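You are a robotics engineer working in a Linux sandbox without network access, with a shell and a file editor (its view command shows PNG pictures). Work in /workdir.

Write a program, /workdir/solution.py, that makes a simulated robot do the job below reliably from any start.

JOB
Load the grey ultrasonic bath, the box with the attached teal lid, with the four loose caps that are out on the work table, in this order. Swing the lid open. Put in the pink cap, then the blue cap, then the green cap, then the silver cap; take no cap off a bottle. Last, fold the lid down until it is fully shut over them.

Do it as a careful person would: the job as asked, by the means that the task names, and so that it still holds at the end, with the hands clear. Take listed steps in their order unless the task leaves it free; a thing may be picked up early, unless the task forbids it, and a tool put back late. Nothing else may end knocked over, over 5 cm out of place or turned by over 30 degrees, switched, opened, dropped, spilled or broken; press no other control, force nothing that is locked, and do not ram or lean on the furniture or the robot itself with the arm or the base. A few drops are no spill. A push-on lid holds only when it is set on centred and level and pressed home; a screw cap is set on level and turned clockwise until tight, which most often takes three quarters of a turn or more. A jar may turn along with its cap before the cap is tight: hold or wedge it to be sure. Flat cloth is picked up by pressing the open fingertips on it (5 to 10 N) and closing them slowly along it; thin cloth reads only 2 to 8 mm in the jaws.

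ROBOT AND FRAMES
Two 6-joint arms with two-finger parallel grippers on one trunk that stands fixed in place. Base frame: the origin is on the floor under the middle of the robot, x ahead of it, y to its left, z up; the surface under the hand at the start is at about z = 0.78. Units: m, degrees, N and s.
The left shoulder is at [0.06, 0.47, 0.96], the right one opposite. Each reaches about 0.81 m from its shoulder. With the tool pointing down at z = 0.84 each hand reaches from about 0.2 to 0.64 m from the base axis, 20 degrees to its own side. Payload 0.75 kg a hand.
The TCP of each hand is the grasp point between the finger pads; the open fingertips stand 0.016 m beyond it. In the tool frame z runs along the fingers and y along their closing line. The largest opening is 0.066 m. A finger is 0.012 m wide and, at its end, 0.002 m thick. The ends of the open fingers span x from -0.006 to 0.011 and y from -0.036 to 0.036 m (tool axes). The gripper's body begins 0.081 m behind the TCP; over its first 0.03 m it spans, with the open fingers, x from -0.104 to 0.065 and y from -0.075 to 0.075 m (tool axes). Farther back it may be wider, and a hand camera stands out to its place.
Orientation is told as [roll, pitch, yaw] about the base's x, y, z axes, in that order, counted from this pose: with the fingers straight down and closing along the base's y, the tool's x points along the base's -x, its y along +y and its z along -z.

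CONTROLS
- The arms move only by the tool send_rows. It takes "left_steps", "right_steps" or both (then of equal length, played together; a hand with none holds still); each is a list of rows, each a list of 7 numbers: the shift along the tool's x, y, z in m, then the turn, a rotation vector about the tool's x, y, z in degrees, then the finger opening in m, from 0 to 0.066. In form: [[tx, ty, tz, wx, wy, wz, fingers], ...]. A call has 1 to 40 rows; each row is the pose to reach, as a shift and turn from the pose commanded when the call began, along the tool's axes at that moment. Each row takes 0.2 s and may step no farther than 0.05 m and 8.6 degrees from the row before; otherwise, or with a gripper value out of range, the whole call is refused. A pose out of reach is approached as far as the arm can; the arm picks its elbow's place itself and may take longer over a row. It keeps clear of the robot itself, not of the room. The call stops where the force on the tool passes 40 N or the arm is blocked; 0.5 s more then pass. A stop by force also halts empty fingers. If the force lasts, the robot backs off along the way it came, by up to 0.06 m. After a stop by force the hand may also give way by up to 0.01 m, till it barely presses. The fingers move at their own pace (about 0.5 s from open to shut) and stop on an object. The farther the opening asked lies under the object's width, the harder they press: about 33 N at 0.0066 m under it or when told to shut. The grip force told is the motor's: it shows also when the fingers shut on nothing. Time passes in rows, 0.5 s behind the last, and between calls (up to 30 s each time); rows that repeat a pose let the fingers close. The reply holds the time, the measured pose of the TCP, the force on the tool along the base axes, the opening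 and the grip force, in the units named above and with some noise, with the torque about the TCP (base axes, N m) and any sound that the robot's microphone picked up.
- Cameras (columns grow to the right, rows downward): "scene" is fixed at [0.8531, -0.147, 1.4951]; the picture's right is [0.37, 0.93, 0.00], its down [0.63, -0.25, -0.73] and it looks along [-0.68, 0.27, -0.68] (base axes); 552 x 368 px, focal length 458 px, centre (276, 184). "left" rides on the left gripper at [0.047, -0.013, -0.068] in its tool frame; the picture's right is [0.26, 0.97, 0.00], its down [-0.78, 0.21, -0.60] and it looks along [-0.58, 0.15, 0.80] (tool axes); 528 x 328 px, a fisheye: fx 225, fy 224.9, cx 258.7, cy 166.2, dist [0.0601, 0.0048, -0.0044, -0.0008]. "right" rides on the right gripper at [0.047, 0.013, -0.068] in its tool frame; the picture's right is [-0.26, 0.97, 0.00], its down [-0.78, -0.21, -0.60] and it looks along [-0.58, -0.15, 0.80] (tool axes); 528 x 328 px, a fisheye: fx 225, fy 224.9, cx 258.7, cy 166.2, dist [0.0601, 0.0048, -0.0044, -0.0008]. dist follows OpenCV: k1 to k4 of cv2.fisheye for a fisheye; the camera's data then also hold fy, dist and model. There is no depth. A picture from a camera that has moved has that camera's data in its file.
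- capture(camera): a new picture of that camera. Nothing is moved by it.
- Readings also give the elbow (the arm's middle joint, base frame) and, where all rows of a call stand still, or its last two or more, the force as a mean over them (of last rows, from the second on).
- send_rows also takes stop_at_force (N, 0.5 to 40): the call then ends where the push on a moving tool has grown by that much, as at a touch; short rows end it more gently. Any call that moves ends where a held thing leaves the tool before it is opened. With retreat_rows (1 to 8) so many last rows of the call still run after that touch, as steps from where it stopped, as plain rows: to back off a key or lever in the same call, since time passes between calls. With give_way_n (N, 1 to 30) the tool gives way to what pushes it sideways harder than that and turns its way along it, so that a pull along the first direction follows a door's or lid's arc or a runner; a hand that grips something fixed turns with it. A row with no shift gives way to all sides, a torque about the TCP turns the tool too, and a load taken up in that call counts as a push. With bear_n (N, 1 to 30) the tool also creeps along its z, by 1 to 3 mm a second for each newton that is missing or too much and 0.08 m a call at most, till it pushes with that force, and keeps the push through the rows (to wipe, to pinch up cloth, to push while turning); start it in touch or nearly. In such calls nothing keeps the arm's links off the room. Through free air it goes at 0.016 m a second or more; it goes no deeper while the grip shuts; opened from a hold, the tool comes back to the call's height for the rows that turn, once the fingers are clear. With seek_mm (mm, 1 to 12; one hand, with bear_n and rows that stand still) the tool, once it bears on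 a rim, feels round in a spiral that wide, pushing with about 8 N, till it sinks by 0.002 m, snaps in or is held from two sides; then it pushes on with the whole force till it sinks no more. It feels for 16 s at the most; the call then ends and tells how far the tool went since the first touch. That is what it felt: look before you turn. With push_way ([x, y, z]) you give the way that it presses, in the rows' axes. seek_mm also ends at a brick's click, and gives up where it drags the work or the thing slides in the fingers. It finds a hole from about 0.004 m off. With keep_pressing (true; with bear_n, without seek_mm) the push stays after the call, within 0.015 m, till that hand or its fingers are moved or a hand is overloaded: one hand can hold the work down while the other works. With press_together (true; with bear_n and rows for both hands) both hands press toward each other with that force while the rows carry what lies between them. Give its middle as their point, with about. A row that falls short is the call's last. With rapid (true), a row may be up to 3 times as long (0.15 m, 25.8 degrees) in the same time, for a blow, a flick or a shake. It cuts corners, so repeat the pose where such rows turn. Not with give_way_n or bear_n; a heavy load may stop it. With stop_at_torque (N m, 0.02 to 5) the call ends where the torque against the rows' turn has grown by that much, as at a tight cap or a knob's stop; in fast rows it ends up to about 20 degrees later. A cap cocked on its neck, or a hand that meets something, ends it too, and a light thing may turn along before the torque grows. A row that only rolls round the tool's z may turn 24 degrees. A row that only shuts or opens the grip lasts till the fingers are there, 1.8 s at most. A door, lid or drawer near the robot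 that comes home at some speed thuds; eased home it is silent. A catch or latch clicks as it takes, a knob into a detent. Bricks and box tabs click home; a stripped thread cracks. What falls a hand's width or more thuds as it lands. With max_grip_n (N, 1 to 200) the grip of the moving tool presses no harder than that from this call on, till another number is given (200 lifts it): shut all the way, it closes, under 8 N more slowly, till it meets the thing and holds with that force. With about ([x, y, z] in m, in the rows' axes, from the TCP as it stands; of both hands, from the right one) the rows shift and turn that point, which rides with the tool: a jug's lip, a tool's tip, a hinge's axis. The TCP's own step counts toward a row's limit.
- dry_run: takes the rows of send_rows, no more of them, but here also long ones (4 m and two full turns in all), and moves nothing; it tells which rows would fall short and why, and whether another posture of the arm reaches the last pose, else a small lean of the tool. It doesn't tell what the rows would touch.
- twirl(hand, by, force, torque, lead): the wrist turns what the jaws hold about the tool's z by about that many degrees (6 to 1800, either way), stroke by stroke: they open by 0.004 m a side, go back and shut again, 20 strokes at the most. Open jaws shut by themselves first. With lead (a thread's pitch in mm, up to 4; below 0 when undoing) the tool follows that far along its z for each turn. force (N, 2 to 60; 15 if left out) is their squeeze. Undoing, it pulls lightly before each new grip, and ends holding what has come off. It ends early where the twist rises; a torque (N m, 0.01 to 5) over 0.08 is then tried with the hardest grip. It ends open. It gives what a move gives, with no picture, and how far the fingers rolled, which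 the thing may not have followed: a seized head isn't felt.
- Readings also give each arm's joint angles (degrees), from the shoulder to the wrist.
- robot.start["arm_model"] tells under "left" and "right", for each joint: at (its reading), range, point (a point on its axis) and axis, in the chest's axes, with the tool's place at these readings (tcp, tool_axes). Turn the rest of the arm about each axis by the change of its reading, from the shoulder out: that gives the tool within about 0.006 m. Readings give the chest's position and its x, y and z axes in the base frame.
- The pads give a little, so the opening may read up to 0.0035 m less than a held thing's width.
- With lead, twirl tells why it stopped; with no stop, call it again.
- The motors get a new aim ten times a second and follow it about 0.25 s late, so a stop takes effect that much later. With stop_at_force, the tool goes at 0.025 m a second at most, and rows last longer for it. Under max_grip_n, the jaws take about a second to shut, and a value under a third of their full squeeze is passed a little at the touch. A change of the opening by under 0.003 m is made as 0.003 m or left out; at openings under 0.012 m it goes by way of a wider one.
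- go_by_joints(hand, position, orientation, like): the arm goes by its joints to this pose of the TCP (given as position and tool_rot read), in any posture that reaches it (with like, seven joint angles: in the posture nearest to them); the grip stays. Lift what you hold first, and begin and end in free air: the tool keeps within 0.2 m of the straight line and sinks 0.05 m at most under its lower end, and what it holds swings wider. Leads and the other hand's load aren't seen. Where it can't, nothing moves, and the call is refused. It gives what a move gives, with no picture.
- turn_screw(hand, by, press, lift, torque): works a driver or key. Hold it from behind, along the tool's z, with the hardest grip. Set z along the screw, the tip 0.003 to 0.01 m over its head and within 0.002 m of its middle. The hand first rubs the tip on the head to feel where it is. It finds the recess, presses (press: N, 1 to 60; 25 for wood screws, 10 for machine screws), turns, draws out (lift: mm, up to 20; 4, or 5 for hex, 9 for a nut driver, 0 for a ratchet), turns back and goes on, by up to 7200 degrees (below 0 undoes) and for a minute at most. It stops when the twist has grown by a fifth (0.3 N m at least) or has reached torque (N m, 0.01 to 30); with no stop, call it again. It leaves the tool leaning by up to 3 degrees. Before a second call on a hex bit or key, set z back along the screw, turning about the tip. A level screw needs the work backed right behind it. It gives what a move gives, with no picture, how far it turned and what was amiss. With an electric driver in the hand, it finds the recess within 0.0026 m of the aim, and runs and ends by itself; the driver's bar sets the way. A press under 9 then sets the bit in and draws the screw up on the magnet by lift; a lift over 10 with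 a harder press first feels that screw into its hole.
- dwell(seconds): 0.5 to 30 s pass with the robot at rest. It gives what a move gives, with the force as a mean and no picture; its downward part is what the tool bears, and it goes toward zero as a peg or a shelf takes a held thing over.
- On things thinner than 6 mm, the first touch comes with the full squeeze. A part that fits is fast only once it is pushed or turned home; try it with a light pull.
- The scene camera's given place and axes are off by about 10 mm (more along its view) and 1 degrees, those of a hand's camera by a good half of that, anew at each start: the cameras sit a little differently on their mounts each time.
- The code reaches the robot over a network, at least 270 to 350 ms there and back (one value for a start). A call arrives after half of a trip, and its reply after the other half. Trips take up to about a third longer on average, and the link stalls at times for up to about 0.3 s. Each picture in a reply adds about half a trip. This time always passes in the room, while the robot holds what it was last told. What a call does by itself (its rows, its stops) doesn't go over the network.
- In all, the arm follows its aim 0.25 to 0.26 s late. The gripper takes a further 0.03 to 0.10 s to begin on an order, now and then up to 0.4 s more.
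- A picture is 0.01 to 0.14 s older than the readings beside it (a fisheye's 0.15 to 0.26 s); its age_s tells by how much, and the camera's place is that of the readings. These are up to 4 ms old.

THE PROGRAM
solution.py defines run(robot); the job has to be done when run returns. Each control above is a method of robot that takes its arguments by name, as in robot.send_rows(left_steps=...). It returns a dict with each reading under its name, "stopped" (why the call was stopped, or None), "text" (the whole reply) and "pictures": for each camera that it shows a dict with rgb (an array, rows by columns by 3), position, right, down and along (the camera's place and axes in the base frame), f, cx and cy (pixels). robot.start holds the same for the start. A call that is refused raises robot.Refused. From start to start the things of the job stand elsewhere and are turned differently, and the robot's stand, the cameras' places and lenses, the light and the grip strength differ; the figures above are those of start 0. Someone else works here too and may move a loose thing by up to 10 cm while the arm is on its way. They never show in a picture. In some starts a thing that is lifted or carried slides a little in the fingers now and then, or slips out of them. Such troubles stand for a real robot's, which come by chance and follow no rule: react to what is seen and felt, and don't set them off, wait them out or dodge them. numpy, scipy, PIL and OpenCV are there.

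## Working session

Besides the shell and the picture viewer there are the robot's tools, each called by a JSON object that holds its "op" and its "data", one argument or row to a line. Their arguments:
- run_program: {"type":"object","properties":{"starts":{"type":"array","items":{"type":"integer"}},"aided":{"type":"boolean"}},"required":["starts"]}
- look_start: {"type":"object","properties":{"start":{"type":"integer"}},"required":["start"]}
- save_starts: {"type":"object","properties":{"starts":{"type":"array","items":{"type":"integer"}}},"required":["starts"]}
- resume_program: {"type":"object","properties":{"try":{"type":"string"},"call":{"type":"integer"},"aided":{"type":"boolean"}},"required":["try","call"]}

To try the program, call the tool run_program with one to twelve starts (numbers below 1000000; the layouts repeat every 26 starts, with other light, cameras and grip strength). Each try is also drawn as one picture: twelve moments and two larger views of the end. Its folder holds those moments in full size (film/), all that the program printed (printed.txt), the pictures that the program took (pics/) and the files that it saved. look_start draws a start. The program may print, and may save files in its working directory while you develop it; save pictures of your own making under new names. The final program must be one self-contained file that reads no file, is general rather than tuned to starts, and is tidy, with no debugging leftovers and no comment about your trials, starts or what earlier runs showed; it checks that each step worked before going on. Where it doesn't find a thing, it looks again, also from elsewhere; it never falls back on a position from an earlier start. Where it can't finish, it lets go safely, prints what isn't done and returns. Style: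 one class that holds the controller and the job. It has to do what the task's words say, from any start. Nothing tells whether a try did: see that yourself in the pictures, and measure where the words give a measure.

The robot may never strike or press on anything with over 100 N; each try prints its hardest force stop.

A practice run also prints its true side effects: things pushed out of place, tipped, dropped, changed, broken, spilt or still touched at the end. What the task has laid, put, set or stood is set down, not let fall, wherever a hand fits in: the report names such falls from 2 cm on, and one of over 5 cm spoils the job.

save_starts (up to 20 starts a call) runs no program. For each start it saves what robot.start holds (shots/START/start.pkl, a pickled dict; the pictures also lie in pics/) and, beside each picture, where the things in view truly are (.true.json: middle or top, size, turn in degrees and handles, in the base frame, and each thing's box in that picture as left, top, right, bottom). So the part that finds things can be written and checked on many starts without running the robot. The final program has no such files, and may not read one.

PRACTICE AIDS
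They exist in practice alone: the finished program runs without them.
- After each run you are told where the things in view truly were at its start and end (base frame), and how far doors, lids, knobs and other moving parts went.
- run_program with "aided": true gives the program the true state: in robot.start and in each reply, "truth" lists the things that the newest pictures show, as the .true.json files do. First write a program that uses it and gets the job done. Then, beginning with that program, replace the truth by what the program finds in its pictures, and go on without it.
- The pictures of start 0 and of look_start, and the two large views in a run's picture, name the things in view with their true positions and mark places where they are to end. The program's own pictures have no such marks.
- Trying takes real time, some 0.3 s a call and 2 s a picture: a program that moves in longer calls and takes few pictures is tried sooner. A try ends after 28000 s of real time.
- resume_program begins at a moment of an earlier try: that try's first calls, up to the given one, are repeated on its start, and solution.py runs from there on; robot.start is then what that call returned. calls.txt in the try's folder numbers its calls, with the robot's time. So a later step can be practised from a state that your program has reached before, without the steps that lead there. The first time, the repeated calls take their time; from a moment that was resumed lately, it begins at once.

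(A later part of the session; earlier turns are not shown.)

```bash
cd /workdir && sed -n 420,900p core.py
```

```text
            view.gap = self.reading[f"{camera}_finger_gap"]
            self.mounts[camera] = view.p
        self.state[PLAY] = 0
        self.forget(PLAY, PLAY_DOUBT)
        view.smooth = cv2.GaussianBlur(lens["rgb"].astype(np.float32), (0, 0), 0.8)
        colours = log_colours(view.smooth)
        if camera not in self.white:
            self.white[camera] = self.table_colour(view, colours)
        view.kinds = classify(colours - self.white[camera], view.valid)
        view.edges = edge_directions(view.smooth)
        view.plain = cv2.erode((view.kinds["silver"] == 1).astype(np.uint8), np.ones((5, 5), np.uint8)) > 0
        return view

    def table_colour(self, view, colours):
        """How the grey table looks to this camera."""
        spots = vector(*np.meshgrid(np.arange(0.3, 0.6, 0.01), np.arange(-0.4, 0.4, 0.01)), TABLE)
        pixels = self.pixels(view, spots)
        seen = pick(colours, pixels)[pick(view.valid, pixels)]
        if len(seen) < 50:
            seen = colours[view.valid]
        seen = seen[norm(seen[:, :2]) <= max(0.2, np.percentile(norm(seen[:, :2]), 20))]
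        return np.median(seen[seen[:, 2] > np.percentile(seen[:, 2], 75) - 0.4], 0)

    def camera_pose(self, view, state):
        error = state[..., MOUNT[view.camera]]
        p = view.p + error[..., :3]
        R = turn(X, error[..., 3]) @ turn(Y, error[..., 4]) @ turn(Z, error[..., 5]) @ view.R
        if view.camera in HANDS:
            tool, axes = self.part_pose("fingers", state, view)
            return tool + apply(axes, p), axes @ R
        return p, R

    def part_pose(self, part, state, view=None):
        """The frame of the lid, of the fingers in a view, or of a cap."""
        if part == "lid":
            return lid_pose(state)
        if part == "fingers":
            joints = view.joints + state[..., OFFSETS[view.camera]] + state[..., PLAY]
            return forward(view.camera, joints)[:2]
        return self.cap_pose(part, state[..., CAP[part]], self.caps[part])

    @staticmethod
    def cap_pose(name, place, rest):
        radius, half = CAP_SIZE[name]
        height = rest.floor + (radius if rest.lying else half)
        return (vector(place[..., X], place[..., Y], height),
                turn(Z, place[..., 2]) @ turn(Y, rest.lying * np.pi / 2))

    def pixels(self, view, points):
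        p, R = self.camera_pose(view, self.state)
        return project(view.lens, (points - p) @ R)

    def part_pixels(self, view, part, state, points):
        """Pixels of points on a part, for one state or for many."""
        p, R = self.camera_pose(view, state)
        origin, axes = self.part_pose(part, state, view)
        shift = apply(back(R), origin - p)[..., None, :]
        return project(view.lens, points @ (back(axes) @ R) + shift)

    def outline(self, view, part, state):
        origin, axes = self.part_pose(part, state, view)
        eye = axes.T @ (self.camera_pose(view, state)[0] - origin)
        if part == "lid":
            return lid_outline(eye)
        if part == "fingers":
            return fingers_outline(eye, view.gap)
        points, outward = cap_outline(eye, *CAP_SIZE[part])
        return points[:24], outward[:24]

    def match(self, view, part, tries=1500):
        """Among the states that the filter allows, the one whose outline suits the picture best."""
        root = np.linalg.cholesky(self.covariance)
        if part == "lid":
            angles = np.linspace(0, 2 * np.pi, 32, endpoint=False)
            ring = vector(np.cos(angles), np.sin(angles), 0.0)
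            ring /= np.abs(ring).max(1, keepdims=True)
            layers = [(LID_CENTRE + ring * (LID_HALF - depth), LID_CENTRE + ring * (LID_HALF + depth))
                      for depth in (0.004, 0.012, 0.03)]
        else:
            points, outward = self.outline(view, part, self.state)
            layers = [(points - depth * outward, points + depth * outward) for depth in (0.001, 0.002)]
        inner, outer = (np.vstack(side) for side in zip(*layers))

        def cost(draws):
            states = self.state + draws @ root.T
            inside, outside = (pick(view.kinds[part], self.part_pixels(view, part, states, points))
                               for points in (inner, outer))
            misses = 0.5 * (inside == -1) + 0.5 * (outside == 1) - (inside == 1) * (outside == -1)
            return misses.mean(1) + 0.001 * dot(draws, draws)

        draws = self.rng.normal(size=(tries, len(self.state))) * self.rng.uniform(0, 1.5, (tries, 1))
        return self.state + root @ evolve(self.rng, cost, draws, 0.5, rounds=9)[0]

    def fuse(self, view, part, state, reaches, least, surprise):
        """Fit a part's outline to the picture's edges, beginning at this state. The filter takes
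        the fit if at least that share of the outline is met and it isn't too surprising."""
        prior = np.linalg.inv(self.covariance)
        nudges = np.vstack([np.zeros(len(state)), 1e-6 * np.eye(len(state))])
        for reach in reaches:
            points, outward = self.outline(view, part, state)
            pixels = self.part_pixels(view, part, state, points)
            normals = unit(self.part_pixels(view, part, state, points + 1e-4 * outward) - pixels)
            offsets, found = find_edges(view, part, pixels, normals, reach)
            if found.sum() < 6:
                return False
            edges = (pixels + offsets[:, None] * normals)[found]
            for _ in range(3):
                errors = dot(self.part_pixels(view, part, state + nudges, points[found]) - edges,
                             normals[found])
                slopes = (errors[1:] - errors[0]) / 1e-6
                weights = 1 / (1 + (3 * errors[0] / reach) ** 2)
                information = prior + (slopes * weights) @ slopes.T
                pull = prior @ (self.state - state) - slopes @ (weights * errors[0])
                state = state + np.linalg.solve(information, pull)
        met = (np.abs(errors[0]) < 1.2).sum() / len(points)
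        change = state - self.state
        self.note = (part, round(float(met), 2), round(float(change @ prior @ change), 1))
        if met < least or change @ prior @ change > surprise:
            return False
        if part == "lid" and (self.lid_misfit(view, state) > 0.2 or self.grazes(view, state)):
            return False
        covariance = np.linalg.inv(information)
        self.state, self.covariance = state, (covariance + covariance.T) / 2
        return True

    def lid_misfit(self, view, state):
        """The share of the lid's face where the picture clearly shows something else."""
        grid = vector(*np.meshgrid(np.linspace(-0.9, 0.9, 12), np.linspace(-0.9, 0.9, 8)), 0.0)
        face = LID_CENTRE + LID_HALF * grid.reshape(-1, 3)
        origin, axes = lid_pose(state)
        face = face[self.in_sight(self.camera_pose(view, state)[0], origin + face @ axes.T, state, False)]
        return (pick(view.kinds["lid"], self.part_pixels(view, "lid", state, face)) == -1).sum() / 96

    def grazes(self, view, state):
        return lid_slant(state, self.camera_pose(view, state)[0]) < 0.33

    def see_lid(self, view):
        """Update the bath and its lid from a view; if they aren't where they were, search anew."""
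        reaches = (8, 5, 3, 2)
        if not self.bath_known:
            state = self.face_handle(view, self.match(view, "lid", 6000))
            self.bath_known = self.fuse(view, "lid", state, reaches, 0.45, 50)
            return self.bath_known
        if self.fuse(view, "lid", self.match(view, "lid"), reaches, 0.2, 50):
            return True
        if self.grazes(view, self.state) or self.lid_misfit(view, self.state) < 0.3:
            return False
        covariance, place = self.covariance.copy(), self.state[BATH].copy()
        for doubt in (LID_MOVED_DOUBT, BATH_MOVED_DOUBT):
            self.forget(BATH_AND_LID, doubt)
            if self.fuse(view, "lid", self.match(view, "lid", 6000), reaches, 0.5, 25):
                self.move_load(place)
                return True
        self.covariance = covariance
        return False

    def move_load(self, place):
        """The caps in the tank have come along with the bath from this place."""
        swing = turn(Z, self.state[2] - place[2])[:2, :2]
        for name, cap in self.caps.items():
            if cap.floor == TANK_FLOOR:
                self.state[CAP[name]][:2] = self.state[:2] + swing @ (self.state[CAP[name]][:2] - place[:2])
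                self.forget(CAP[name], CAP_DOUBT)

    def face_handle(self, view, state):
        """The shut lid looks alike after half a turn: take the heading where its dark bar is."""
        states = np.array([state, state])
        states[:, 2] = (state[2] + np.array([0, np.pi]) + np.pi) % (2 * np.pi) - np.pi
        bar = BAR + vector(np.linspace(-0.8, 0.8, 9) * BAR_HALF, 0, 0)
        darkest = cv2.erode(view.smooth[..., 1], np.ones((7, 7), np.uint8))
        return states[pick(darkest, self.part_pixels(view, "lid", states, bar)).mean(1).argmin()]

    def in_sight(self, eye, points, state=None, with_lid=True):
        """Whether the lines from the eye to the points pass the bath's walls and its lid."""
        state = self.state if state is None else state
        origin, bath = vector(state[X], state[Y], 0.0), turn(Z, state[2])
        a, b = np.broadcast_arrays((eye - origin) @ bath, (points - origin) @ bath)
        with np.errstate(divide="ignore", invalid="ignore"):
            corner = np.r_[BODY_HALF + 0.002, RIM - 0.002]
            low, high = (-corner - a) / (b - a), (corner + [0, 0.012, 0] - a) / (b - a)
            enter, leave = np.minimum(low, high).max(-1), np.maximum(low, high).min(-1)
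            clear = (enter > leave) | (enter > 1) | (leave < 0)
            at_rim = a + (b - a) * high[..., 2:]
            clear |= ((np.abs(at_rim[..., :2]) < TANK_HALF) & (np.abs(b[..., :2]) < TANK_HALF)).all(-1)
            if with_lid:
                a, b = ((v - HINGE) @ turn(X, -state[LID]) - LID_CENTRE for v in (a, b))
                crossing = a + (b - a) * a[..., 2:] / (a - b)[..., 2:]
                clear &= (a[..., Z] * b[..., Z] > 0) | (np.abs(crossing) > LID_HALF).any(-1)
        return clear

    def spot_cap(self, view, name, rest, area):
        """The place in an area where a cap that rests like this suits the picture best; its score."""
        eye, axes = self.camera_pose(view, self.state)
        kind = view.kinds[name]

        def cost(places):
            centre, R = self.cap_pose(name, places, rest)
            points, outward = cap_outline(apply(back(R), eye - centre), *CAP_SIZE[name])
            rim, beyond, core = (project(view.lens, (centre[:, None] + local @ back(R) - eye) @ axes)
                                 for local in (points, points + 0.004 * outward, 0.55 * points))
            nx, ny = np.moveaxis(unit(beyond - rim), -1, 0)
            edge = dot(pick(view.edges, rim), vector(nx * nx - ny * ny, 2 * nx * ny))
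            filled = (pick(kind, core) == 1).mean(1)
            if name == "silver":
                plain = (pick(view.plain, rim) & pick(view.plain, beyond))
                return -np.where(plain, edge, 0.1).mean(1) * np.minimum(1.15 * filled, 1) ** 2
            return -(0.8 * edge.mean(1) + 0.2) * filled + 0.3 * (pick(kind, beyond[:, :24]) == 1).mean(1)

        count = int(np.prod(area[1] - area[0]) / 0.0012 ** 2)
        places = self.rng.uniform([*area[0], 0], [*area[1], np.pi], (count, 3))
        centres = self.cap_pose(name, places, rest)[0]
        pixels = self.pixels(view, centres)
        keep = pick(kind, pixels) == 1
        places, centres, pixels = places[keep], centres[keep], pixels[keep]
        keep = self.in_sight(eye, centres)
        keep &= (self.from_bath(centres) == 0) == (rest.floor == TANK_FLOOR)
        if name == "silver":
            for other in self.other_caps(name, rest.floor):
                keep &= norm(centres - other) > (0.035 if rest.floor == TABLE else 0.016)
        if not keep.any():
            return None, 0.0
        size = view.lens["f"] * CAP_SIZE[name][1] / np.median(norm(centres - eye))
        edges = view.edges * (view.plain if name == "silver" else kind == 1)[..., None]
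        curved = (cv2.GaussianBlur(norm(edges), (0, 0), size)
                  - norm(cv2.GaussianBlur(edges, (0, 0), size)))
        places = places[keep][np.argsort(-pick(curved, pixels[keep]))[:15000]]
        place, worst = evolve(self.rng, cost, places, np.array([0.002, 0.002, 0.4]), 5, 150)
        return place, -worst

    def from_bath(self, points):
        """The distance of points from the bath's footprint; zero over it."""
        local = (points[..., :2] - self.state[:2]) @ turn(Z, self.state[2])[:2, :2]
        return norm(np.maximum(np.abs(local) - BODY_HALF, 0))

    def see_cap(self, view, name):
        """Update a cap from a view: near its place if that is known, else wherever it may be."""
        cap, where = self.caps[name], CAP[name]
        if cap.known:
            areas = {cap.floor: self.state[where][:2] + [[-0.025], [0.025]]}
        else:
            areas = {TABLE: WORK_AREA}
            if name in self.over_tank:
                areas[TANK_FLOOR] = self.state[:2] + [[-0.08], [0.08]]
        eye, options = self.camera_pose(view, self.state)[0], []
        for floor, area in areas.items():
            for lying in (False, True):
                rest = SimpleNamespace(known=True, lying=lying, floor=floor)
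                place, score = self.spot_cap(view, name, rest, area)
                if place is not None:
                    change = place - self.state[where]
                    familiar = (rest == cap and norm(change[:2]) < 0.004
                                and not (lying and abs(np.sin(change[2])) > 0.25))
                    far = norm(eye - vector(*place[:2], floor)) > 0.25
                    score -= lying * (0.15 if far and name == "silver" else 0.05)
                    liking = 0.1 * familiar - 0.15 * (lying and name not in self.touched)
                    options.append((score + liking, score, place, rest))
        if not options:
            return False
        place, rest = max(options, key=lambda option: option[0])[2:]
        score = max(option[1] for option in options if norm((option[2] - place)[:2]) < 0.02)
        self.score = score
        if score < (0.5 if name != "silver" else 0.36 if cap.known else 0.52):
            return False
        state = self.state.copy()
        place[2] -= np.pi * np.round((place[2] - state[where][2]) / np.pi)
        state[where] = place if rest.lying else [*place[:2], state[where][2]]
        self.caps[name] = rest
        if cap == rest:
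            self.covariance[where, where] += np.diag([0.0004, 0.0004, 0.05]) ** 2
            if self.fuse(view, name, state, (3, 2), 0.4, 14):
                return True
        self.state = state
        self.forget(where, CAP_DOUBT)
        self.fuse(view, name, state, (3, 2), 0.4, 14)
        return True

    def trace_cord(self, view):
        """Note where thin dark things, such as the bath's cord, lie on the table."""
        green = view.smooth[..., 1]
        around = cv2.morphologyEx(green, cv2.MORPH_CLOSE, np.ones((17, 17), np.uint8))
        pixels = self.pixels(view, TABLE_GRID)
        shown = pick(view.valid & (around > 50), pixels)
        shown &= self.in_sight(self.camera_pose(view, self.state)[0], TABLE_GRID)
        self.cord[shown] = pick(green < 0.4 * around, pixels)[shown]
        self.cord_distance = distance_transform_edt(~self.cord, GRID_STEP)

    def from_cord(self, points):
        return pick(self.cord_distance, (points[..., :2] - WORK_AREA[0]) / GRID_STEP)

    def cap_centre(self, name):
        return self.part_pose(name, self.state)[0]

    def other_caps(self, name, floor):
        return [self.cap_centre(other) for other, cap in self.caps.items()
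                if cap.known and cap.floor == floor and other != name]

    def capture(self, camera):
        return self.prepare(camera, self.robot.capture(camera=camera)["pictures"][camera])

    def look(self, camera, sought=()):
        """Take a picture and update the bath, the caps of known place and the sought ones."""
        view = self.capture(camera)
        self.seen = {"lid"} if self.see_lid(view) else set()
        self.lid_gone = not (self.seen or self.grazes(view, self.state)
                             or self.lid_misfit(view, self.state) < 0.45)
        for name, cap in self.caps.items():
            wanted = (cap.known or name in sought) and (name, camera) != ("silver", "scene")
            if self.bath_known and wanted and self.see_cap(view, name):
                self.seen.add(name)
        self.trace_cord(view)
        return self.seen

    # ------------------------------------------------------------------------ planning

    def clearances(self, hand, q, gap, lid, skip):
        """The arm's least distance from each thing in the room, for poses q and lid angles."""
        p, R, elbow = forward(hand, q)
        centres, radii = hand_spheres(hand, gap)
        if self.held or "load" in skip:
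            centres, radii = np.vstack([centres, CAP_GRIP]), np.r_[radii, 0.0125]
        wrist = (p - WRIST * R[..., Z])[..., None, :]
        forearm = wrist + np.linspace(0.15, 0.9, 5)[:, None] * (elbow[..., None, :] - wrist)
        points = np.concatenate([p[..., None, :] + centres @ back(R), forearm], -2)
        radii = np.r_[radii, np.full(5, 0.035)].astype(np.float32)
        tips = (norm(points - p[..., None, :]).reshape(-1, len(radii))[0] < 0.06).astype(np.float32)
        room = list(np.moveaxis(points, -1, 0).astype(np.float32))
        local = (points - vector(*self.state[:2], 0.0)) @ turn(Z, self.state[2])
        x, y, z = bath = list(np.moveaxis(local, -1, 0).astype(np.float32))
        lid = lid[..., None].astype(np.float32)
        dy, dz = y - float(HINGE[Y]), z - RIM
        on_lid = [x, dy * np.cos(lid) - dz * np.sin(lid), dy * np.sin(lid) + dz * np.cos(lid)]

        tank = box_distance([x, y], (0, 0), TANK_HALF - TANK_CORNER) - TANK_CORNER
        body = box_distance(bath, (0, 0.001, 0), (*(BODY_HALF + 0.001), RIM))
        post = [np.abs(x)] + on_lid[1:]
        things = {
            "table": z - TABLE + tips * ("floor" in skip),
            "clutter": box_distance(room, (1.17, 0, 0), (0.5, 1, 1.015)),
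            "robot": box_distance(room, (0, 0, 0), (0.2, 1, 0.9)),
            "walls": np.maximum(body, -tank),
            "button": box_distance(bath, (0.042, -0.06, 0.836), (0.012, 0.008, 0.012)),
            "hinges": box_distance(bath, HINGE + [0, 0.002, -0.004], (0.062, 0.008, 0.01)),
            "lid": box_distance(on_lid, LID_CENTRE, LID_HALF),
            "posts": box_distance(post, (BAR_HALF, BAR[Y], 0.017), (BAR_RADIUS, BAR_RADIUS, 0.012)),
            "bar": box_distance(on_lid, BAR, (BAR_HALF, BAR_RADIUS, BAR_RADIUS)) + tips * ("bar" in skip)}
        for name, cap in self.caps.items():
            if cap.known and name not in skip:
                cx, cy, cz = self.cap_centre(name).tolist()
                radius, half = CAP_SIZE[name]
                across = np.hypot(room[X] - cx, room[Y] - cy)
                size = (half, radius) if cap.lying else (radius, half)
                things[name] = box_distance([across, z], (0, cz), size) + 0.006 * (cap.floor > TABLE)
        if self.stance[OTHER[hand]] is not None and "other hand" not in skip:
            tool, axes, _ = forward(OTHER[hand], self.stance[OTHER[hand]])
            things["other hand"] = np.minimum.reduce([
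                box_distance(np.moveaxis(((points - tool) @ axes).astype(np.float32), -1, 0), *box)
                for box in HAND_BOXES])
        return np.stack([(distance - radii).min(-1) for distance in things.values()], -1)

    def move_cost(self, hand, q, gap, lid=None, skip=(), wanted=0.014):
        """How near the joints' limits and the things about each of these joint paths comes."""
        lid = np.broadcast_to(self.state[LID] if lid is None else lid, q.shape[:2])
        read = q - self.state[OFFSETS[hand]]
        excess = np.maximum(LOWEST - read, read - HIGHEST).max(1)
        jumps = (np.abs(np.diff(q, axis=1)) > 60 * DEG).any((1, 2))
        cost = (np.maximum(excess / (5 * DEG) + 1.5, 0) ** 2).sum(1)
        cost += (np.maximum(46 * DEG - read[..., 2].min(1), 0) / (8 * DEG)) ** 2
        cost += UNSAFE * ((excess > 0).any(1) + jumps)
        near = np.nonzero((excess < 3 * DEG).all(1))[0]
        cost += 10 * UNSAFE
        for some in np.array_split(near, len(near) // 100 + 1):
            if len(some):
                free = self.clearances(hand, q[some], gap, lid[some], skip).min(1)
                cost[some] += ((np.maximum(wanted - free, 0) * 3.5 / wanted) ** 2).sum(1)
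                cost[some] += UNSAFE * ((free < 0.002).any(1) - 10)
        return cost

    def search(self, hand, shape, ranges, gap, skip=(), wanted=0.014, tries=2500):
        """The best move of a kind. shape turns rows of parameters into the tool's positions and
        orientations along the move, the lid's angles with them and a cost of its own."""
        low, high = np.array(ranges, float).T

        def cost(rows):
            p, R, lid, extra = shape(rows)
            return self.move_cost(hand, inverse(hand, p, R), gap, lid, skip, wanted) + extra

        move = SimpleNamespace(hand=hand, shape=shape, weigh=cost, bounds=(low, high), gap=gap)
        self.improve(move, self.rng.uniform(low, high, (tries, len(low))), 0.25, 12)
        return move

    def improve(self, move, population, spread, rounds):
        low, high = move.bounds
        move.choice, move.cost = evolve(self.rng, move.weigh, population, spread * (high - low),
                                        rounds, 160, move.bounds)
        p, R = move.shape(move.choice[None])[:2]
        move.path = inverse(move.hand, p[0], R[0])

    def refresh(self, move):
        """Fit a move to the newest estimate; whether it is still safe."""
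        self.improve(move, move.choice[None], 0.0, 0)
        if move.cost >= UNSAFE:
            self.improve(move, move.choice[None], 0.03, 4)
        return move.cost < UNSAFE

    def plan_view(self, hand, targets, distance, tried, squareness):
        """A pose whose camera looks at these points from about so far, above the fingertips, and
        which is unlike the tried ones. Several points span a face, which is seen squarely."""
        sight = np.array([-np.sin(18 * DEG), 0, np.cos(18 * DEG)])
        now = self.true_joints(hand)

        def shape(rows):
            R = aimed(*rows.T[:3])
            eye = targets.mean(0) - rows[:, 3:] * (R @ sight)
            p = eye - R @ self.mounts[hand]
            q = inverse(hand, p, R)
            extra = 30 * (1 - self.in_sight(eye[:, None], targets).mean(1))
            extra += ((rows[:, 3] - distance) / 0.03) ** 2 + 0.3 * norm(q - now)
            if len(targets) > 1:
                face = unit(np.cross(targets[1] - targets[0], targets[2] - targets[0]))
                extra += 150 * np.maximum(squareness - np.abs(R @ sight @ face), 0) ** 2
            for posture in tried:
                extra += 8 * np.exp(-(norm((q - posture) * [2, 2, 1.5, 1, 1, 0.6]) / (75 * DEG)) ** 2)
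            return p[:, None], R[:, None], None, extra

        ranges = [(-np.pi, np.pi), (-60 * DEG, 60 * DEG), (-55 * DEG, 55 * DEG),
                  (distance - 0.04, distance + 0.1)]
        return self.search(hand, shape, ranges, WIDE_OPEN, ("other hand",), wanted=0.06)

    def plan_leg(self, hand, hold, end):
        """Pinch the lid by its bar or its edge, swing it to an angle and back away from it.
        The tool may roll round the bar and lean about its closing line on the way."""
        point, reach, rolls = LID_HOLDS[hold]
        along = np.r_[0, 0, np.linspace(0, 1, 9), 1, 1]
        backing = np.r_[0.055, 0.025, np.zeros(9), 0.025, 0.055][:, None]

        def shape(rows):
            flip, slide, roll, last_roll, lean, last_lean = rows.T[:, :, None]
            lid = self.state[LID] + along * (end - self.state[LID])
            origin, axes = lid_pose(vector(*self.state[BATH], lid))
            R = (axes @ turn(X, -roll - along * (last_roll - roll))
                 @ turn(Y, lean + along * (last_lean - lean)) @ turn(Z, np.pi * flip.round()) @ DOWN)
            p = origin + apply(axes, point + vector(slide, 0, 0)) - R @ LID_GRIP - backing * R[..., Z]
            extra = (last_roll - roll) ** 2 + ((last_lean - lean) / (25 * DEG)) ** 2
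            if hold == "bar":
                extra += (slide / reach) ** 2 + (lean ** 2 + last_lean ** 2) / (35 * DEG) ** 2
            else:
                extra += ((np.abs(slide) - reach) / 0.025) ** 2 + (lean ** 2 + last_lean ** 2) / 2
            return p, R, lid, extra[:, 0]

        ranges = [(0, 1), (-reach, reach), rolls, rolls] + 2 * [(-90 * DEG, 90 * DEG)]
        move = self.search(hand, shape, ranges, LID_GAP, (hold,), tries=6000)
        move.hold, move.end = hold, end
        return move

    def plan_swing(self, end):
        """The legs that bring the lid to an angle: one hand's, or, where the raised bar is out of
        reach, a leg at the bar and one at the edge, with a handover between them."""
        start = self.state[LID]
        holds = list(LID_HOLDS) if min(start, end) > LID_STAYS else ["bar"]
        options = [[self.plan_leg(hand, hold, end)] for hand in HANDS for hold in holds]
        if min(legs[0].cost for legs in options) > HANDOVER_COST and abs(end - start) > 70 * DEG:
            first, second = ("bar", "edge") if end > start else ("edge", "bar")
            for middle in HANDOVER_ANGLES:
                for hand in HANDS:
                    leg = self.plan_leg(hand, first, middle)
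                    self.state[LID], self.stance[hand] = middle, leg.path[-3]
                    options.append([leg, self.plan_leg(OTHER[hand], second, end)])
                    self.state[LID], self.stance[hand] = start, None
        costs = [sum(leg.cost for leg in legs) if len(legs) == 1
                 else max(leg.cost for leg in legs) + HANDOVER_COST for legs in options]
        self.note = [([(l.hand, l.hold, round(l.end / DEG), round(l.cost, 1), l.choice[1].round(3), (l.choice[2:] / DEG).round()) for l in legs]) for legs, c in zip(options, costs) if c < 60]
        if min(costs) >= UNSAFE:
            raise RuntimeError("no safe way to swing the lid")
        return options[np.argmin(costs)]

    def plan_pick(self, hand, name, best_lean=0.0):
        """Come down on a cap, if possible with the lean at which it is to be set down."""
        backing = np.array([0.07, 0.045, 0.02, 0.0])[:, None]
        gap = 2 * CAP_SIZE[name][0] + 0.018

        def shape(rows):
```

```bash
cd /workdir && sed -n 900,1444p core.py
```

```text
        def shape(rows):
            heading, lean, side, upward = rows.T
            centre, axes = self.part_pose(name, self.state)
            if self.caps[name].lying:
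                along = self.state[CAP[name]][2]
                heading = along + np.pi * ((heading - along) / np.pi).round()
            R = aimed(heading, lean, side)
            grip = centre + [0, 0, 0.001 if self.caps[name].lying else 0.0055]
            away = unit(vector(0, 0, upward) - (1 - upward[:, None]) * R[..., Z])
            p = (grip - R @ CAP_GRIP)[:, None] + backing * away[:, None]
            extra = (side / (5 * DEG)) ** 2 + (lean / (45 * DEG)) ** 2 + upward ** 2
            for across in (-0.45 * gap, 0.45 * gap):
                extra += 3 * np.exp(-(self.from_cord(grip + across * R[..., Y]) / 0.008) ** 2)
            if not self.caps[name].lying:
                extra += ((lean - best_lean) / (15 * DEG)) ** 2
            for failed in self.failed_picks:
                extra += 6 * np.exp(2 * ((R * failed).sum((1, 2)) - 3))
            return p, R[:, None], None, extra

        ranges = [(-np.pi, np.pi), (-55 * DEG, 55 * DEG), (-15 * DEG, 15 * DEG), (0, 1)]
        return self.search(hand, shape, ranges, gap, (name, "floor"))

    def plan_put(self, hand, name, hold=None, taker=None):
        """Set a cap down in the tank, or on the table for a taker. hold is its centre and axis in
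        the tool; without it, the cap is taken to be upright in the fingers however they lean."""
        floor = TABLE if taker else TANK_FLOOR
        radius, half = CAP_SIZE[name]
        rising = np.array([0.105, 0.08, 0.06, 0.04, 0.02, 0.0])[:, None]
        others = self.other_caps(name, floor)

        def shape(rows):
            x, y, height, heading, lean, side, upward = rows.T
            R = aimed(heading, lean, side)
            if hold is None:
                offset, upright = R @ CAP_GRIP - [0, 0, 0.0055], np.cos(side)
            else:
                offset, upright = R @ hold[0], np.minimum(np.abs((R @ hold[1])[:, Z]), 1)
            centre = vector(x, y, floor + height + half * upright + radius * np.sqrt(1 - upright ** 2))
            extra = (height / 0.005) ** 2
            if not self.caps[name].lying:
                extra += np.minimum(np.arccos(upright) / (12 * DEG), 4) ** 2
            if floor == TANK_FLOOR:
                extra += 2 * np.exp(-(x / 0.022) ** 2) + 1.5 * np.exp(-(y / 0.012) ** 2)
                centre = centre @ turn(Z, self.state[2]).T + vector(*self.state[:2], 0.0)
            else:
                stretch = norm((centre - SHOULDER[taker])[:, :2])
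                extra += (np.maximum(stretch - 0.54, 0) / 0.02) ** 2
                extra += 20 * np.exp(-(self.from_cord(centre) / 0.025) ** 2)
                extra += 20 * np.exp(-(self.from_bath(centre) / 0.04) ** 2)
            for other in others:
                apart = norm((centre - other)[:, :2])
                extra += 4 * np.exp(-(apart / (0.03 if floor == TANK_FLOOR else 0.06)) ** 2)
                extra += (np.maximum(0.029 - apart, 0) / 0.0015) ** 2
            away = vector(0, 0, upward) - (1 - upward[:, None]) * R[..., Z]
            p = (centre - offset)[:, None] + rising * (away / away[:, 2:])[:, None]
            tips = p[:, -1, Z] + (R @ [PAD_X, 0, 0.016])[:, Z] - floor
            return p, R[:, None], None, extra + UNSAFE * (tips < 0.004)

        area = [(-0.052, 0.052), (-0.022, 0.022)] if floor == TANK_FLOOR else [(0.29, 0.55), (-0.25, 0.25)]
        ranges = area + [(0.001, 0.012), (-np.pi, np.pi), (-55 * DEG, 55 * DEG), (-35 * DEG, 35 * DEG), (0, 1)]
        move = self.search(hand, shape, ranges, 2 * radius + 0.007, (name, "floor", "load"), tries=8000)
        move.floor, move.taker = floor, taker
        return move

    def hold_of(self, name, q, hand):
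        """A cap's centre and axis in the tool once the fingers have shut on it at these joints."""
        p, R, _ = forward(hand, q)
        centre, axes = self.part_pose(name, self.state)
        return (centre - p) @ R * [1, 0, 1], unit(axes[:, Z] @ R * [1, 0, 1])

    def plan_transfer(self, name, may_relay):
        """How to pick a cap and where to put it: into the tank, or, if no hand can do both well,
        on the table for the hand that reaches best into the tank."""
        puts = {hand: self.plan_put(hand, name) for hand in HANDS}
        picks = {hand: self.plan_pick(hand, name, puts[hand].choice[4]) for hand in HANDS}
        options = []
        for hand in HANDS:
            if max(picks[hand].cost, puts[hand].cost) < UNSAFE:
                put = self.plan_put(hand, name, self.hold_of(name, picks[hand].path[-1], hand))
                options.append((picks[hand].cost + put.cost, picks[hand], put))
        taker = min(HANDS, key=lambda hand: puts[hand].cost)
        relay_cost = puts[taker].cost + RELAY_COST
        if may_relay and all(option[0] > relay_cost for option in options):
            giver = min(HANDS, key=lambda hand: picks[hand].cost)
            take = self.plan_pick(giver, name, self.plan_put(giver, name, taker=taker).choice[4])
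            put = self.plan_put(giver, name, self.hold_of(name, take.path[-1], giver), taker)
            options.append((relay_cost + take.cost + put.cost / 2, take, put))
        options = [option for option in options if max(option[1].cost, option[2].cost) < UNSAFE]
        return min(options, key=lambda option: option[0])[1:] if options else None

    def plan_route(self, hand, goal):
        """Joint angles that lead through free air from where the arm is to the goal, with the
        elbow bent and a load kept low."""
        start = self.true_joints(hand)
        ends = forward(hand, np.array([start, goal]))[0][:, Z]
        shares = np.linspace(0, 1, 9)[1:, None]

        def corners(rows):
            thirds = np.linspace(start, goal, 4)
            return thirds + np.pad(rows.reshape(-1, 2, 6), ((0, 0), (1, 1), (0, 0)))

        def cost(rows):
            a = corners(rows)
            path = (a[:, :-1, None] + shares * np.diff(a, axis=1)[:, :, None]).reshape(len(a), -1, 6)[:, :-1]
            free = self.clearances(hand, path, self.opening(hand), np.array(self.state[LID]), ())
            read = a[:, 1:3] - self.state[OFFSETS[hand]]
            beyond = np.maximum(np.maximum(LOWEST - read, read - HIGHEST), 0).sum((1, 2))
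            crowding = (np.maximum(0.04 - free, 0) / 0.01) ** 2
            stretch = (np.maximum(50 * DEG - read[..., 2], 0) / (8 * DEG)) ** 2
            height = np.maximum(forward(hand, path)[0][..., Z] - max(0.99, *ends), 0) / 0.05
            return (crowding.sum(2).mean(1) + crowding.max((1, 2)) + norm(rows) + 1000 * beyond
                    + stretch.mean(1) + bool(self.held) * height.max(1)
                    + UNSAFE * (free[:, 2:-2].min((1, 2)) < 0.005))

        straight = np.zeros((1, 12))
        if cost(straight)[0] < 1.5:
            return goal[None]
        spread = np.tile([10, 14, 14, 20, 15, 30], 2) * DEG
        for tries in (100, 600):
            detours = self.rng.normal(size=(tries, 12)) * spread * self.rng.uniform(0, 1.5, (tries, 1))
            best, worst = evolve(self.rng, cost, np.vstack([straight, detours]), spread / 2, 6, 50)
            if worst < 10:
                break
        if worst >= UNSAFE:
            raise RuntimeError(f"no free way for the {hand} arm")
        return corners(best[None])[0, 1:]

    # ------------------------------------------------------------------------ moving

    def read_joints(self, hand):
        return inverse(hand, *self.tool_reading(hand))

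    def true_joints(self, hand):
        return self.read_joints(hand) + self.state[OFFSETS[hand]]

    def opening(self, hand):
        return self.reading[f"{hand}_finger_gap"]

    def drive(self, hand, path, pace, settle):
        """Send the rows for a path of true joint angles; whether they ran to their end. Each joint
        is led by the lag that friction gives it in its direction. What lag remains is learnt."""
        start = self.read_joints(hand)
        goals = paced(hand, np.vstack([start, path - self.state[OFFSETS[hand]]]), pace)
        lags = [start - self.command[hand]]
        for goal, step in zip(goals[1:], np.diff(goals, axis=0)):
            bounds = joint_lags(hand, goal) + self.extra_lag[hand]
            lags.append(np.clip(lags[-1] - 25 * step, *bounds))
        commands = subdivide(hand, goals - lags, 0.045, 8.2 * DEG)[1:]
        commands = np.vstack([commands] + settle * [commands[-1]])
        for part in np.array_split(commands, len(commands) // 40 + 1):
            origin, axes, _ = forward(hand, self.command[hand])
            p, R, _ = forward(hand, part)
            turns = Rotation.from_matrix(axes.T @ R).as_rotvec(degrees=True)
            rows = np.c_[(p - origin) @ axes, turns, np.full(len(p), self.gap[hand])]
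            self.reading = self.robot.send_rows(**{f"{hand}_steps": rows.tolist()})
            self.stance[hand] = self.true_joints(hand)
            if self.reading["stopped"]:
                self.command[hand] = self.read_joints(hand)
                self.adrift.add(hand)
                return False
            self.command[hand] = part[-1]
        lag = self.read_joints(hand) - commands[-1]
        surplus = ((bounds == lags[-1]) | [lag < bounds[0], lag > bounds[1]]) * (lag - bounds)
        if hand in self.adrift:
            self.command[hand] = self.command[hand] + 0.8 * surplus.sum(0)
        elif settle > 1:
            self.extra_lag[hand] = np.clip(self.extra_lag[hand] + 0.7 * surplus, -DEG, DEG)
        return True

    def follow(self, hand, path, pace=1.0, settle=1):
        """Go along a path; whether the arm got there. The joints' friction alone can set off the
        force stop, so after one the arm goes on more slowly, twice at the most."""
        for _ in range(3):
            path = subdivide(hand, np.vstack([self.true_joints(hand), path]), 0.01, 2 * DEG)[1:]
            if self.drive(hand, path, pace, settle):
                return True
            if "force" not in self.reading["stopped"]:
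                break
            nearest = norm(path - self.true_joints(hand)).argmin()
            path, pace = path[min(nearest + 1, len(path) - 1):], min(0.6 * pace, 0.3)
        return False

    def reach(self, hand, path, tolerance=0.0015):
        """Follow a short path slowly, then correct till the tool is at its end."""
        arrived = self.follow(hand, path, 0.4, settle=3)
        for slack in (0, 0, 0.001, 0.002, 0.004):
            now = self.true_joints(hand)
            if not arrived or self.miss(hand, path[-1]) < tolerance + slack:
                break
            goal = np.where(np.abs(path[-1:] - now) > 0.08 * DEG, path[-1:], now)
            arrived = self.follow(hand, goal, settle=3)
        return arrived and self.miss(hand, path[-1]) < tolerance + 0.005

    def miss(self, hand, q):
        return norm(forward(hand, self.true_joints(hand))[0] - forward(hand, q)[0])

    def grip(self, hand, gap, force=CAP_FORCE):
        """Move the fingers alone; gives the opening at which they come to rest."""
        self.gap[hand] = gap
        rows = [[0, 0, 0, 0, 0, 0, gap]] * 2
        self.reading = self.robot.send_rows(**{f"{hand}_steps": rows}, max_grip_n=force)
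        return self.opening(hand)

    def travel(self, hand, goal):
        return self.follow(hand, self.plan_route(hand, goal), 0.7 if self.held else 1.0)

    def park(self, hand):
        """Bring a hand to its place aside; there its commanded pose is known again after a stop."""
        joints = inverse(hand, PARKING[hand], DOWN)
        if self.stance[hand] is not None:
            for _ in range(3):
                if self.travel(hand, joints + self.state[OFFSETS[hand]]):
                    break
            else:
                raise RuntimeError(f"the {hand} arm is held up")
        if hand in self.adrift:
            self.reading = self.robot.go_by_joints(hand=hand, position=PARKING[hand].tolist(),
                                                   orientation=[0, 0, 0])
            self.command[hand] = joints
            self.adrift.discard(hand)
        self.stance[hand] = None

    def call_up(self, hand):
        """Make ready for this hand to work alone."""
        self.park(OTHER[hand])
        if hand in self.adrift:
            self.park(hand)

    def back_out(self, move):
        """Leave along a move's way in, from wherever the hand has got to."""
        for _ in range(2):
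            nearest = np.argmin([self.miss(move.hand, q) for q in move.path])
            if self.follow(move.hand, move.path[max(nearest - 1, 0)::-1], 0.5):
                return

    # ------------------------------------------------------------------------ the job

    def inspect(self, hands, targets, distance, tried, sought=(), squareness=0.95):
        """Look at these points with the better placed of the hands; gives what was seen.
        The posture is added to the tried ones."""
        move = min((self.plan_view(hand, targets, distance, tried, squareness) for hand in hands),
                   key=lambda move: move.cost + 3 * (self.stance[move.hand] is None))
        tried.append(move.path[0])
        if move.cost >= UNSAFE:
            return set()
        self.call_up(move.hand)
        self.gap[move.hand] = WIDE_OPEN
        self.travel(move.hand, move.path[0])
        return self.look(move.hand, sought)

    def inspect_lid(self, hands, tried, sought=()):
        origin, axes = lid_pose(self.state)
        corners = origin + (LID_CENTRE + LID_HALF * SQUARE) @ axes.T
        return "lid" in self.inspect(hands, corners, 0.22, tried, sought, 0.72)

    def calibrate(self):
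        """Learn each camera's mount from the fingertips, find the bath, and learn each arm's
        errors from views of the lid in postures that differ as much as they can."""
        for hand in HANDS:
            self.park(hand)
        for hand in HANDS:
            for gap in (0.03, WIDE_OPEN):
                self.grip(hand, gap)
                view = self.capture(hand)
                self.fuse(view, "fingers", self.match(view, "fingers"), (5, 3, 2), 0.6, 30)
        self.look("scene", ("pink", "blue", "green"))
        for hand, ahead in zip(2 * HANDS, (0.42, 0.42, 0.52, 0.52)):
            if not self.bath_known:
                self.inspect([hand], [ahead, 0.05 * SIDE[hand], RIM] + 0.1 * SQUARE, 0.33, [])
        if not self.bath_known:
            raise RuntimeError("the bath was not found")
        for hand in HANDS:
            tried, good = [], 0
            while good < 5 and len(tried) < 9:
                good += self.inspect_lid([hand], tried, CAP_SIZE)
            if good < 3:
                raise RuntimeError(f"the {hand} camera did not make out the lid")

    def measure_lid(self, hands=HANDS):
        """Find the lid's angle and the bath's place again after they have changed."""
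        tried = []
        views = "lid" in self.look("scene")
        while views < 3 and len(tried) < 4:
            views += 2 * self.inspect_lid(hands, tried)
        if not views:
            raise RuntimeError("the lid was not seen")

    def bath_stays(self, hand):
        """Look at the bath before reaching for it; whether it still is about where it was."""
        before = self.state[BATH].copy()
        self.look("scene")
        self.look(hand)
        return not self.lid_gone and norm((self.state[BATH] - before) * [1, 1, 0.1]) < 0.015

    def lid_moved(self, angle, doubt):
        self.state[LID] = angle
        self.forget(slice(LID, LID + 1), [doubt])
        self.covariance[BATH, BATH] += np.diag([0.002, 0.002, 1.0 * DEG]) ** 2

    def take_lid(self, leg):
        """Pinch the lid at the beginning of a leg; whether it is held."""
        hand = leg.hand
        self.gap[hand] = WIDE_OPEN
        if not (self.travel(hand, leg.path[0]) and self.bath_stays(hand)):
            return False
        self.grip(hand, LID_GAP)
        if self.refresh(leg) and self.reach(hand, leg.path[:2], 0.003) and self.reach(hand, leg.path[2:3]):
            width = self.grip(hand, 0.0, LID_FORCE)
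            if width < 0.012 and (leg.hold == "edge" or width > 0.003):
                return True
        self.leave_lid(hand)
        return False

    def leave_lid(self, hand):
        """Let go of the lid and draw back; over a shut lid the fingers open as far as there is room."""
        p, R, _ = forward(hand, self.true_joints(hand))
        path = inverse(hand, p - np.array([[0], [0.025], [0.055]]) * R[:, Z], R)
        gaps = [gap for gap in (0.026, 0.032, 0.038) if self.state[LID] < LID_SHUT
                and self.clearances(hand, path, gap, np.zeros(3), ("bar",)).min() > 0.004]
        self.grip(hand, max(gaps, default=LID_GAP - 0.004))
        self.follow(hand, np.clip(path[1:], LOWEST - 3 * DEG, HIGHEST + 3 * DEG), 0.4)

    def carry_lid(self, hand, path, end):
        """Swing the held lid along a path, and ease it through the last degrees to its end."""
        degrees = max(round(abs(end - self.state[LID]) / DEG), 14)
        path = resample(path, np.arange(len(path)), degrees + 1)
        gentle = step_sizes(hand, path[-11:], *ROW).sum() / 35 if end < LID_SHUT else 0.2
        arrived = (self.follow(hand, path[2:-10], 0.4, settle=0)
                   and self.follow(hand, path[-10:], gentle))
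        self.lid_moved(max(end, 0), (5 if arrived else 40) * DEG)
        return arrived

    def swing_lid(self, end):
        """One attempt to swing the lid to an angle."""
        for hand in HANDS:
            self.park(hand)
        start, holder = self.state[LID], None
        for leg in self.plan_swing(end):
            if holder:
                self.look("scene")
                leg = self.plan_leg(leg.hand, leg.hold, end)
            if leg.cost >= UNSAFE or not self.take_lid(leg):
                if holder:
                    self.carry_lid(holder.hand, holder.path[-3:1:-1], start)
                break
            if holder:
                self.leave_lid(holder.hand)
                self.park(holder.hand)
            holder = leg
            if not self.carry_lid(leg.hand, leg.path[2:-2], leg.end):
                break
        if holder:
            self.leave_lid(holder.hand)

    def set_lid(self, end, done):
        """Swing the lid till the pictures show that it is where it should be."""
        for _ in range(4):
            if done(self.state[LID]):
                return
            self.swing_lid(end)
            self.measure_lid()
        if not done(self.state[LID]):
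            raise RuntimeError(f"the lid stays at {self.state[LID] / DEG:.0f} degrees")

    def find_cap(self, name):
        """Search for a cap: from the fixed camera, then place by place, beginning where it was."""
        centre = vector(*self.state[:2], TABLE + 0.012)
        spots = [centre + turn(Z, self.state[2]) @ [x, y, 0]
                 for x, y in ((0.14, 0), (-0.14, 0), (0, 0.12), (0, -0.11))]
        spots += [vector(x, y, centre[Z]) for x in (0.31, 0.45, 0.58) for y in (-0.32, -0.17, 0.17, 0.32)]
        spots += [vector(0.31, 0.0, centre[Z])]
        spots.sort(key=lambda spot: norm(spot - self.cap_centre(name)))
        if name in self.over_tank:
            spots.insert(0, centre + [0, 0, TANK_FLOOR - TABLE])
        if name in self.look("scene", [name]):
            return True
        tried = [[] for _ in spots]
        return any(name in self.inspect(HANDS, spot + 0.02 * SQUARE, distance, postures, [name])
                   for distance in (0.2, 0.16) for spot, postures in zip(spots, tried))

    def survey(self):
        """Find the caps that haven't been seen yet, so that the arms keep clear of them."""
        for name in CAP_SIZE:
            if not self.caps[name].known:
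                self.state[CAP[name]][:2] = self.state[:2]
                self.find_cap(name)

    def confirm_cap(self, name):
        """See a cap at its place, from elsewhere if need be; else the place is no longer known."""
        tried = []
        while name not in self.seen and len(tried) < 3:
            self.inspect(HANDS, self.cap_centre(name)[None], 0.16, tried)
        self.caps[name].known = name in self.seen

    def cap_stays(self, name, hand, must_see):
        """Look at a cap that is about to be taken; whether it still is about where it was."""
        before, lying = self.cap_centre(name), self.caps[name].lying
        if name not in self.look(hand):
            self.caps[name].known = False
            self.caps[name].known = name in self.look(hand, [name]) or not must_see
        cap = self.caps[name]
        return cap.known and cap.lying == lying and norm(self.cap_centre(name) - before) < 0.012

    def holds_cap(self, hand, name):
        return abs(self.opening(hand) - 2 * CAP_SIZE[name][0] + 0.001) < 0.005

    def pick_cap(self, name, move):
        """Take a cap and lift it; gives its hold in the tool, or None if it isn't held."""
        hand = move.hand
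        self.call_up(hand)
        self.gap[hand] = move.gap
        if not (self.travel(hand, move.path[0]) and self.cap_stays(name, hand, True)):
            return None
        self.improve(move, move.choice[None], 0.03, 3)
        self.touched.add(name)
        there = (move.cost < UNSAFE and self.reach(hand, move.path[:-1], 0.003)
                 and self.cap_stays(name, hand, False) and self.refresh(move)
                 and self.reach(hand, move.path[-1:]))
        hold = self.hold_of(name, self.true_joints(hand), hand)
        if there:
            self.grip(hand, 0.0)
            self.caps[name].known = False
            if self.holds_cap(hand, name):
                self.held = (hand, name)
            else:
                self.grip(hand, move.gap)
        self.back_out(move)
        return hold if self.held else None

    def put_cap(self, name, move):
        """Carry the held cap to a place and set it down; whether it was let go there."""
        hand = move.hand
        if not (self.travel(hand, move.path[0]) and self.holds_cap(hand, name) and self.bath_stays(hand)):
            return False
        there = (self.refresh(move) and self.reach(hand, move.path[:3], 0.002)
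                 and self.reach(hand, move.path[3:5], 0.002)
                 and (self.reach(hand, move.path[5:], 0.002) or self.miss(hand, move.path[5]) < 0.013))
        if there and self.holds_cap(hand, name):
            p, R, _ = forward(hand, self.true_joints(hand))
            self.grip(hand, move.gap)
            self.held = None
            self.state[CAP[name]][:2] = (p + R @ CAP_GRIP)[:2]
            self.forget(CAP[name], CAP_DOUBT)
            self.caps[name].known, self.caps[name].floor = True, move.floor
            if move.floor == TANK_FLOOR:
                self.over_tank.add(name)
        self.back_out(move)
        return not self.held

    def cap_lost(self, hand, name):
        """The cap has left the fingers: it is to be sought from below the hand."""
        self.held = None
        self.caps[name].known = False
        self.state[CAP[name]][:2] = self.tool_reading(hand)[0][:2]
        if self.from_bath(self.cap_centre(name)) < 0.07:
            self.over_tank.add(name)
        self.reading = self.robot.dwell(seconds=2)
        self.grip(hand, WIDE_OPEN)

    def deliver(self, name, put, hold):
        """Set the held cap down as planned, trying other ways if that fails; then look at it."""
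        hand = put.hand
        taker = put.taker
        for attempt in range(4):
            if not self.holds_cap(hand, name):
                self.cap_lost(hand, name)
                return
            if attempt:
                if self.lid_gone:
                    self.measure_lid([OTHER[hand]])
                self.call_up(hand)
                put = self.plan_put(hand, name, hold, taker if attempt < 3 else hand)
            if put.cost < UNSAFE and self.put_cap(name, put):
                break
        else:
            raise RuntimeError(f"the {name} cap could not be set down")
        self.grip(hand, WIDE_OPEN)
        self.look(hand)
        self.confirm_cap(name)

    def load_cap(self, name):
        """Go on till the cap is seen in the tank, or was set down there and is seen nowhere else."""
        relays, self.failed_picks = 0, []
        for attempts_left in range(12, -1, -1):
            found = self.caps[name].known or self.find_cap(name)
            if self.caps[name].floor == TANK_FLOOR:
                return
            if not found:
                raise RuntimeError(f"the {name} cap was not found")
            if not attempts_left:
                raise RuntimeError(f"the {name} cap could not be brought into the tank")
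            self.set_lid(LID_OPEN, lambda angle: angle > LID_STAYS)
            for hand in HANDS:
                self.park(hand)
            plan = self.plan_transfer(name, relays < 3)
            if plan is None:
                self.caps[name].known = False
                continue
            take, put = plan
            hold = self.pick_cap(name, take)
            if hold is None:
                self.failed_picks.append(forward(take.hand, take.path[-1])[1])
            else:
                relays += put.floor == TABLE
                self.deliver(name, put, hold)

    def check_load(self):
        """Make sure that the caps are all still in the tank."""
        for name in [name for name, cap in self.caps.items() if cap.known and name not in self.seen]:
            self.confirm_cap(name)
            self.load_cap(name)

    def give_up(self):
        """Set down what is held, and take the hands away."""
        try:
            if self.held:
                hand, name = self.held
                self.put_cap(name, self.plan_put(hand, name, taker=hand))
            for hand in HANDS:
                if not self.held and self.gap[hand] == 0:
                    self.leave_lid(hand)
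                self.park(hand)
        except (RuntimeError, self.robot.Refused) as error:
            print(f"The hands stay where they are: {error}")

    def run(self):
        steps = [("find the bath", self.calibrate),
                 ("find the caps", self.survey),
                 ("open the lid", lambda: self.set_lid(LID_OPEN, lambda angle: angle > LID_OPEN_ENOUGH))]
        steps += [(f"put in the {name} cap", lambda name=name: self.load_cap(name)) for name in CAP_SIZE]
        steps += [("check the load", self.check_load),
                  ("shut the lid", lambda: self.set_lid(LID_HOME, lambda angle: angle < LID_SHUT)),
                  ("clear the hands", lambda: [self.park(hand) for hand in HANDS])]
        for number, (_, step) in enumerate(steps):
            try:
                step()
            except (RuntimeError, self.robot.Refused) as error:
                self.give_up()
                print(f"Stopped: {error}. Not done: {', '.join(text for text, _ in steps[number:])}.")
                return
        print("The four caps are in the bath and its lid is shut.")


def run(robot):
    BathLoader(robot).run()
```

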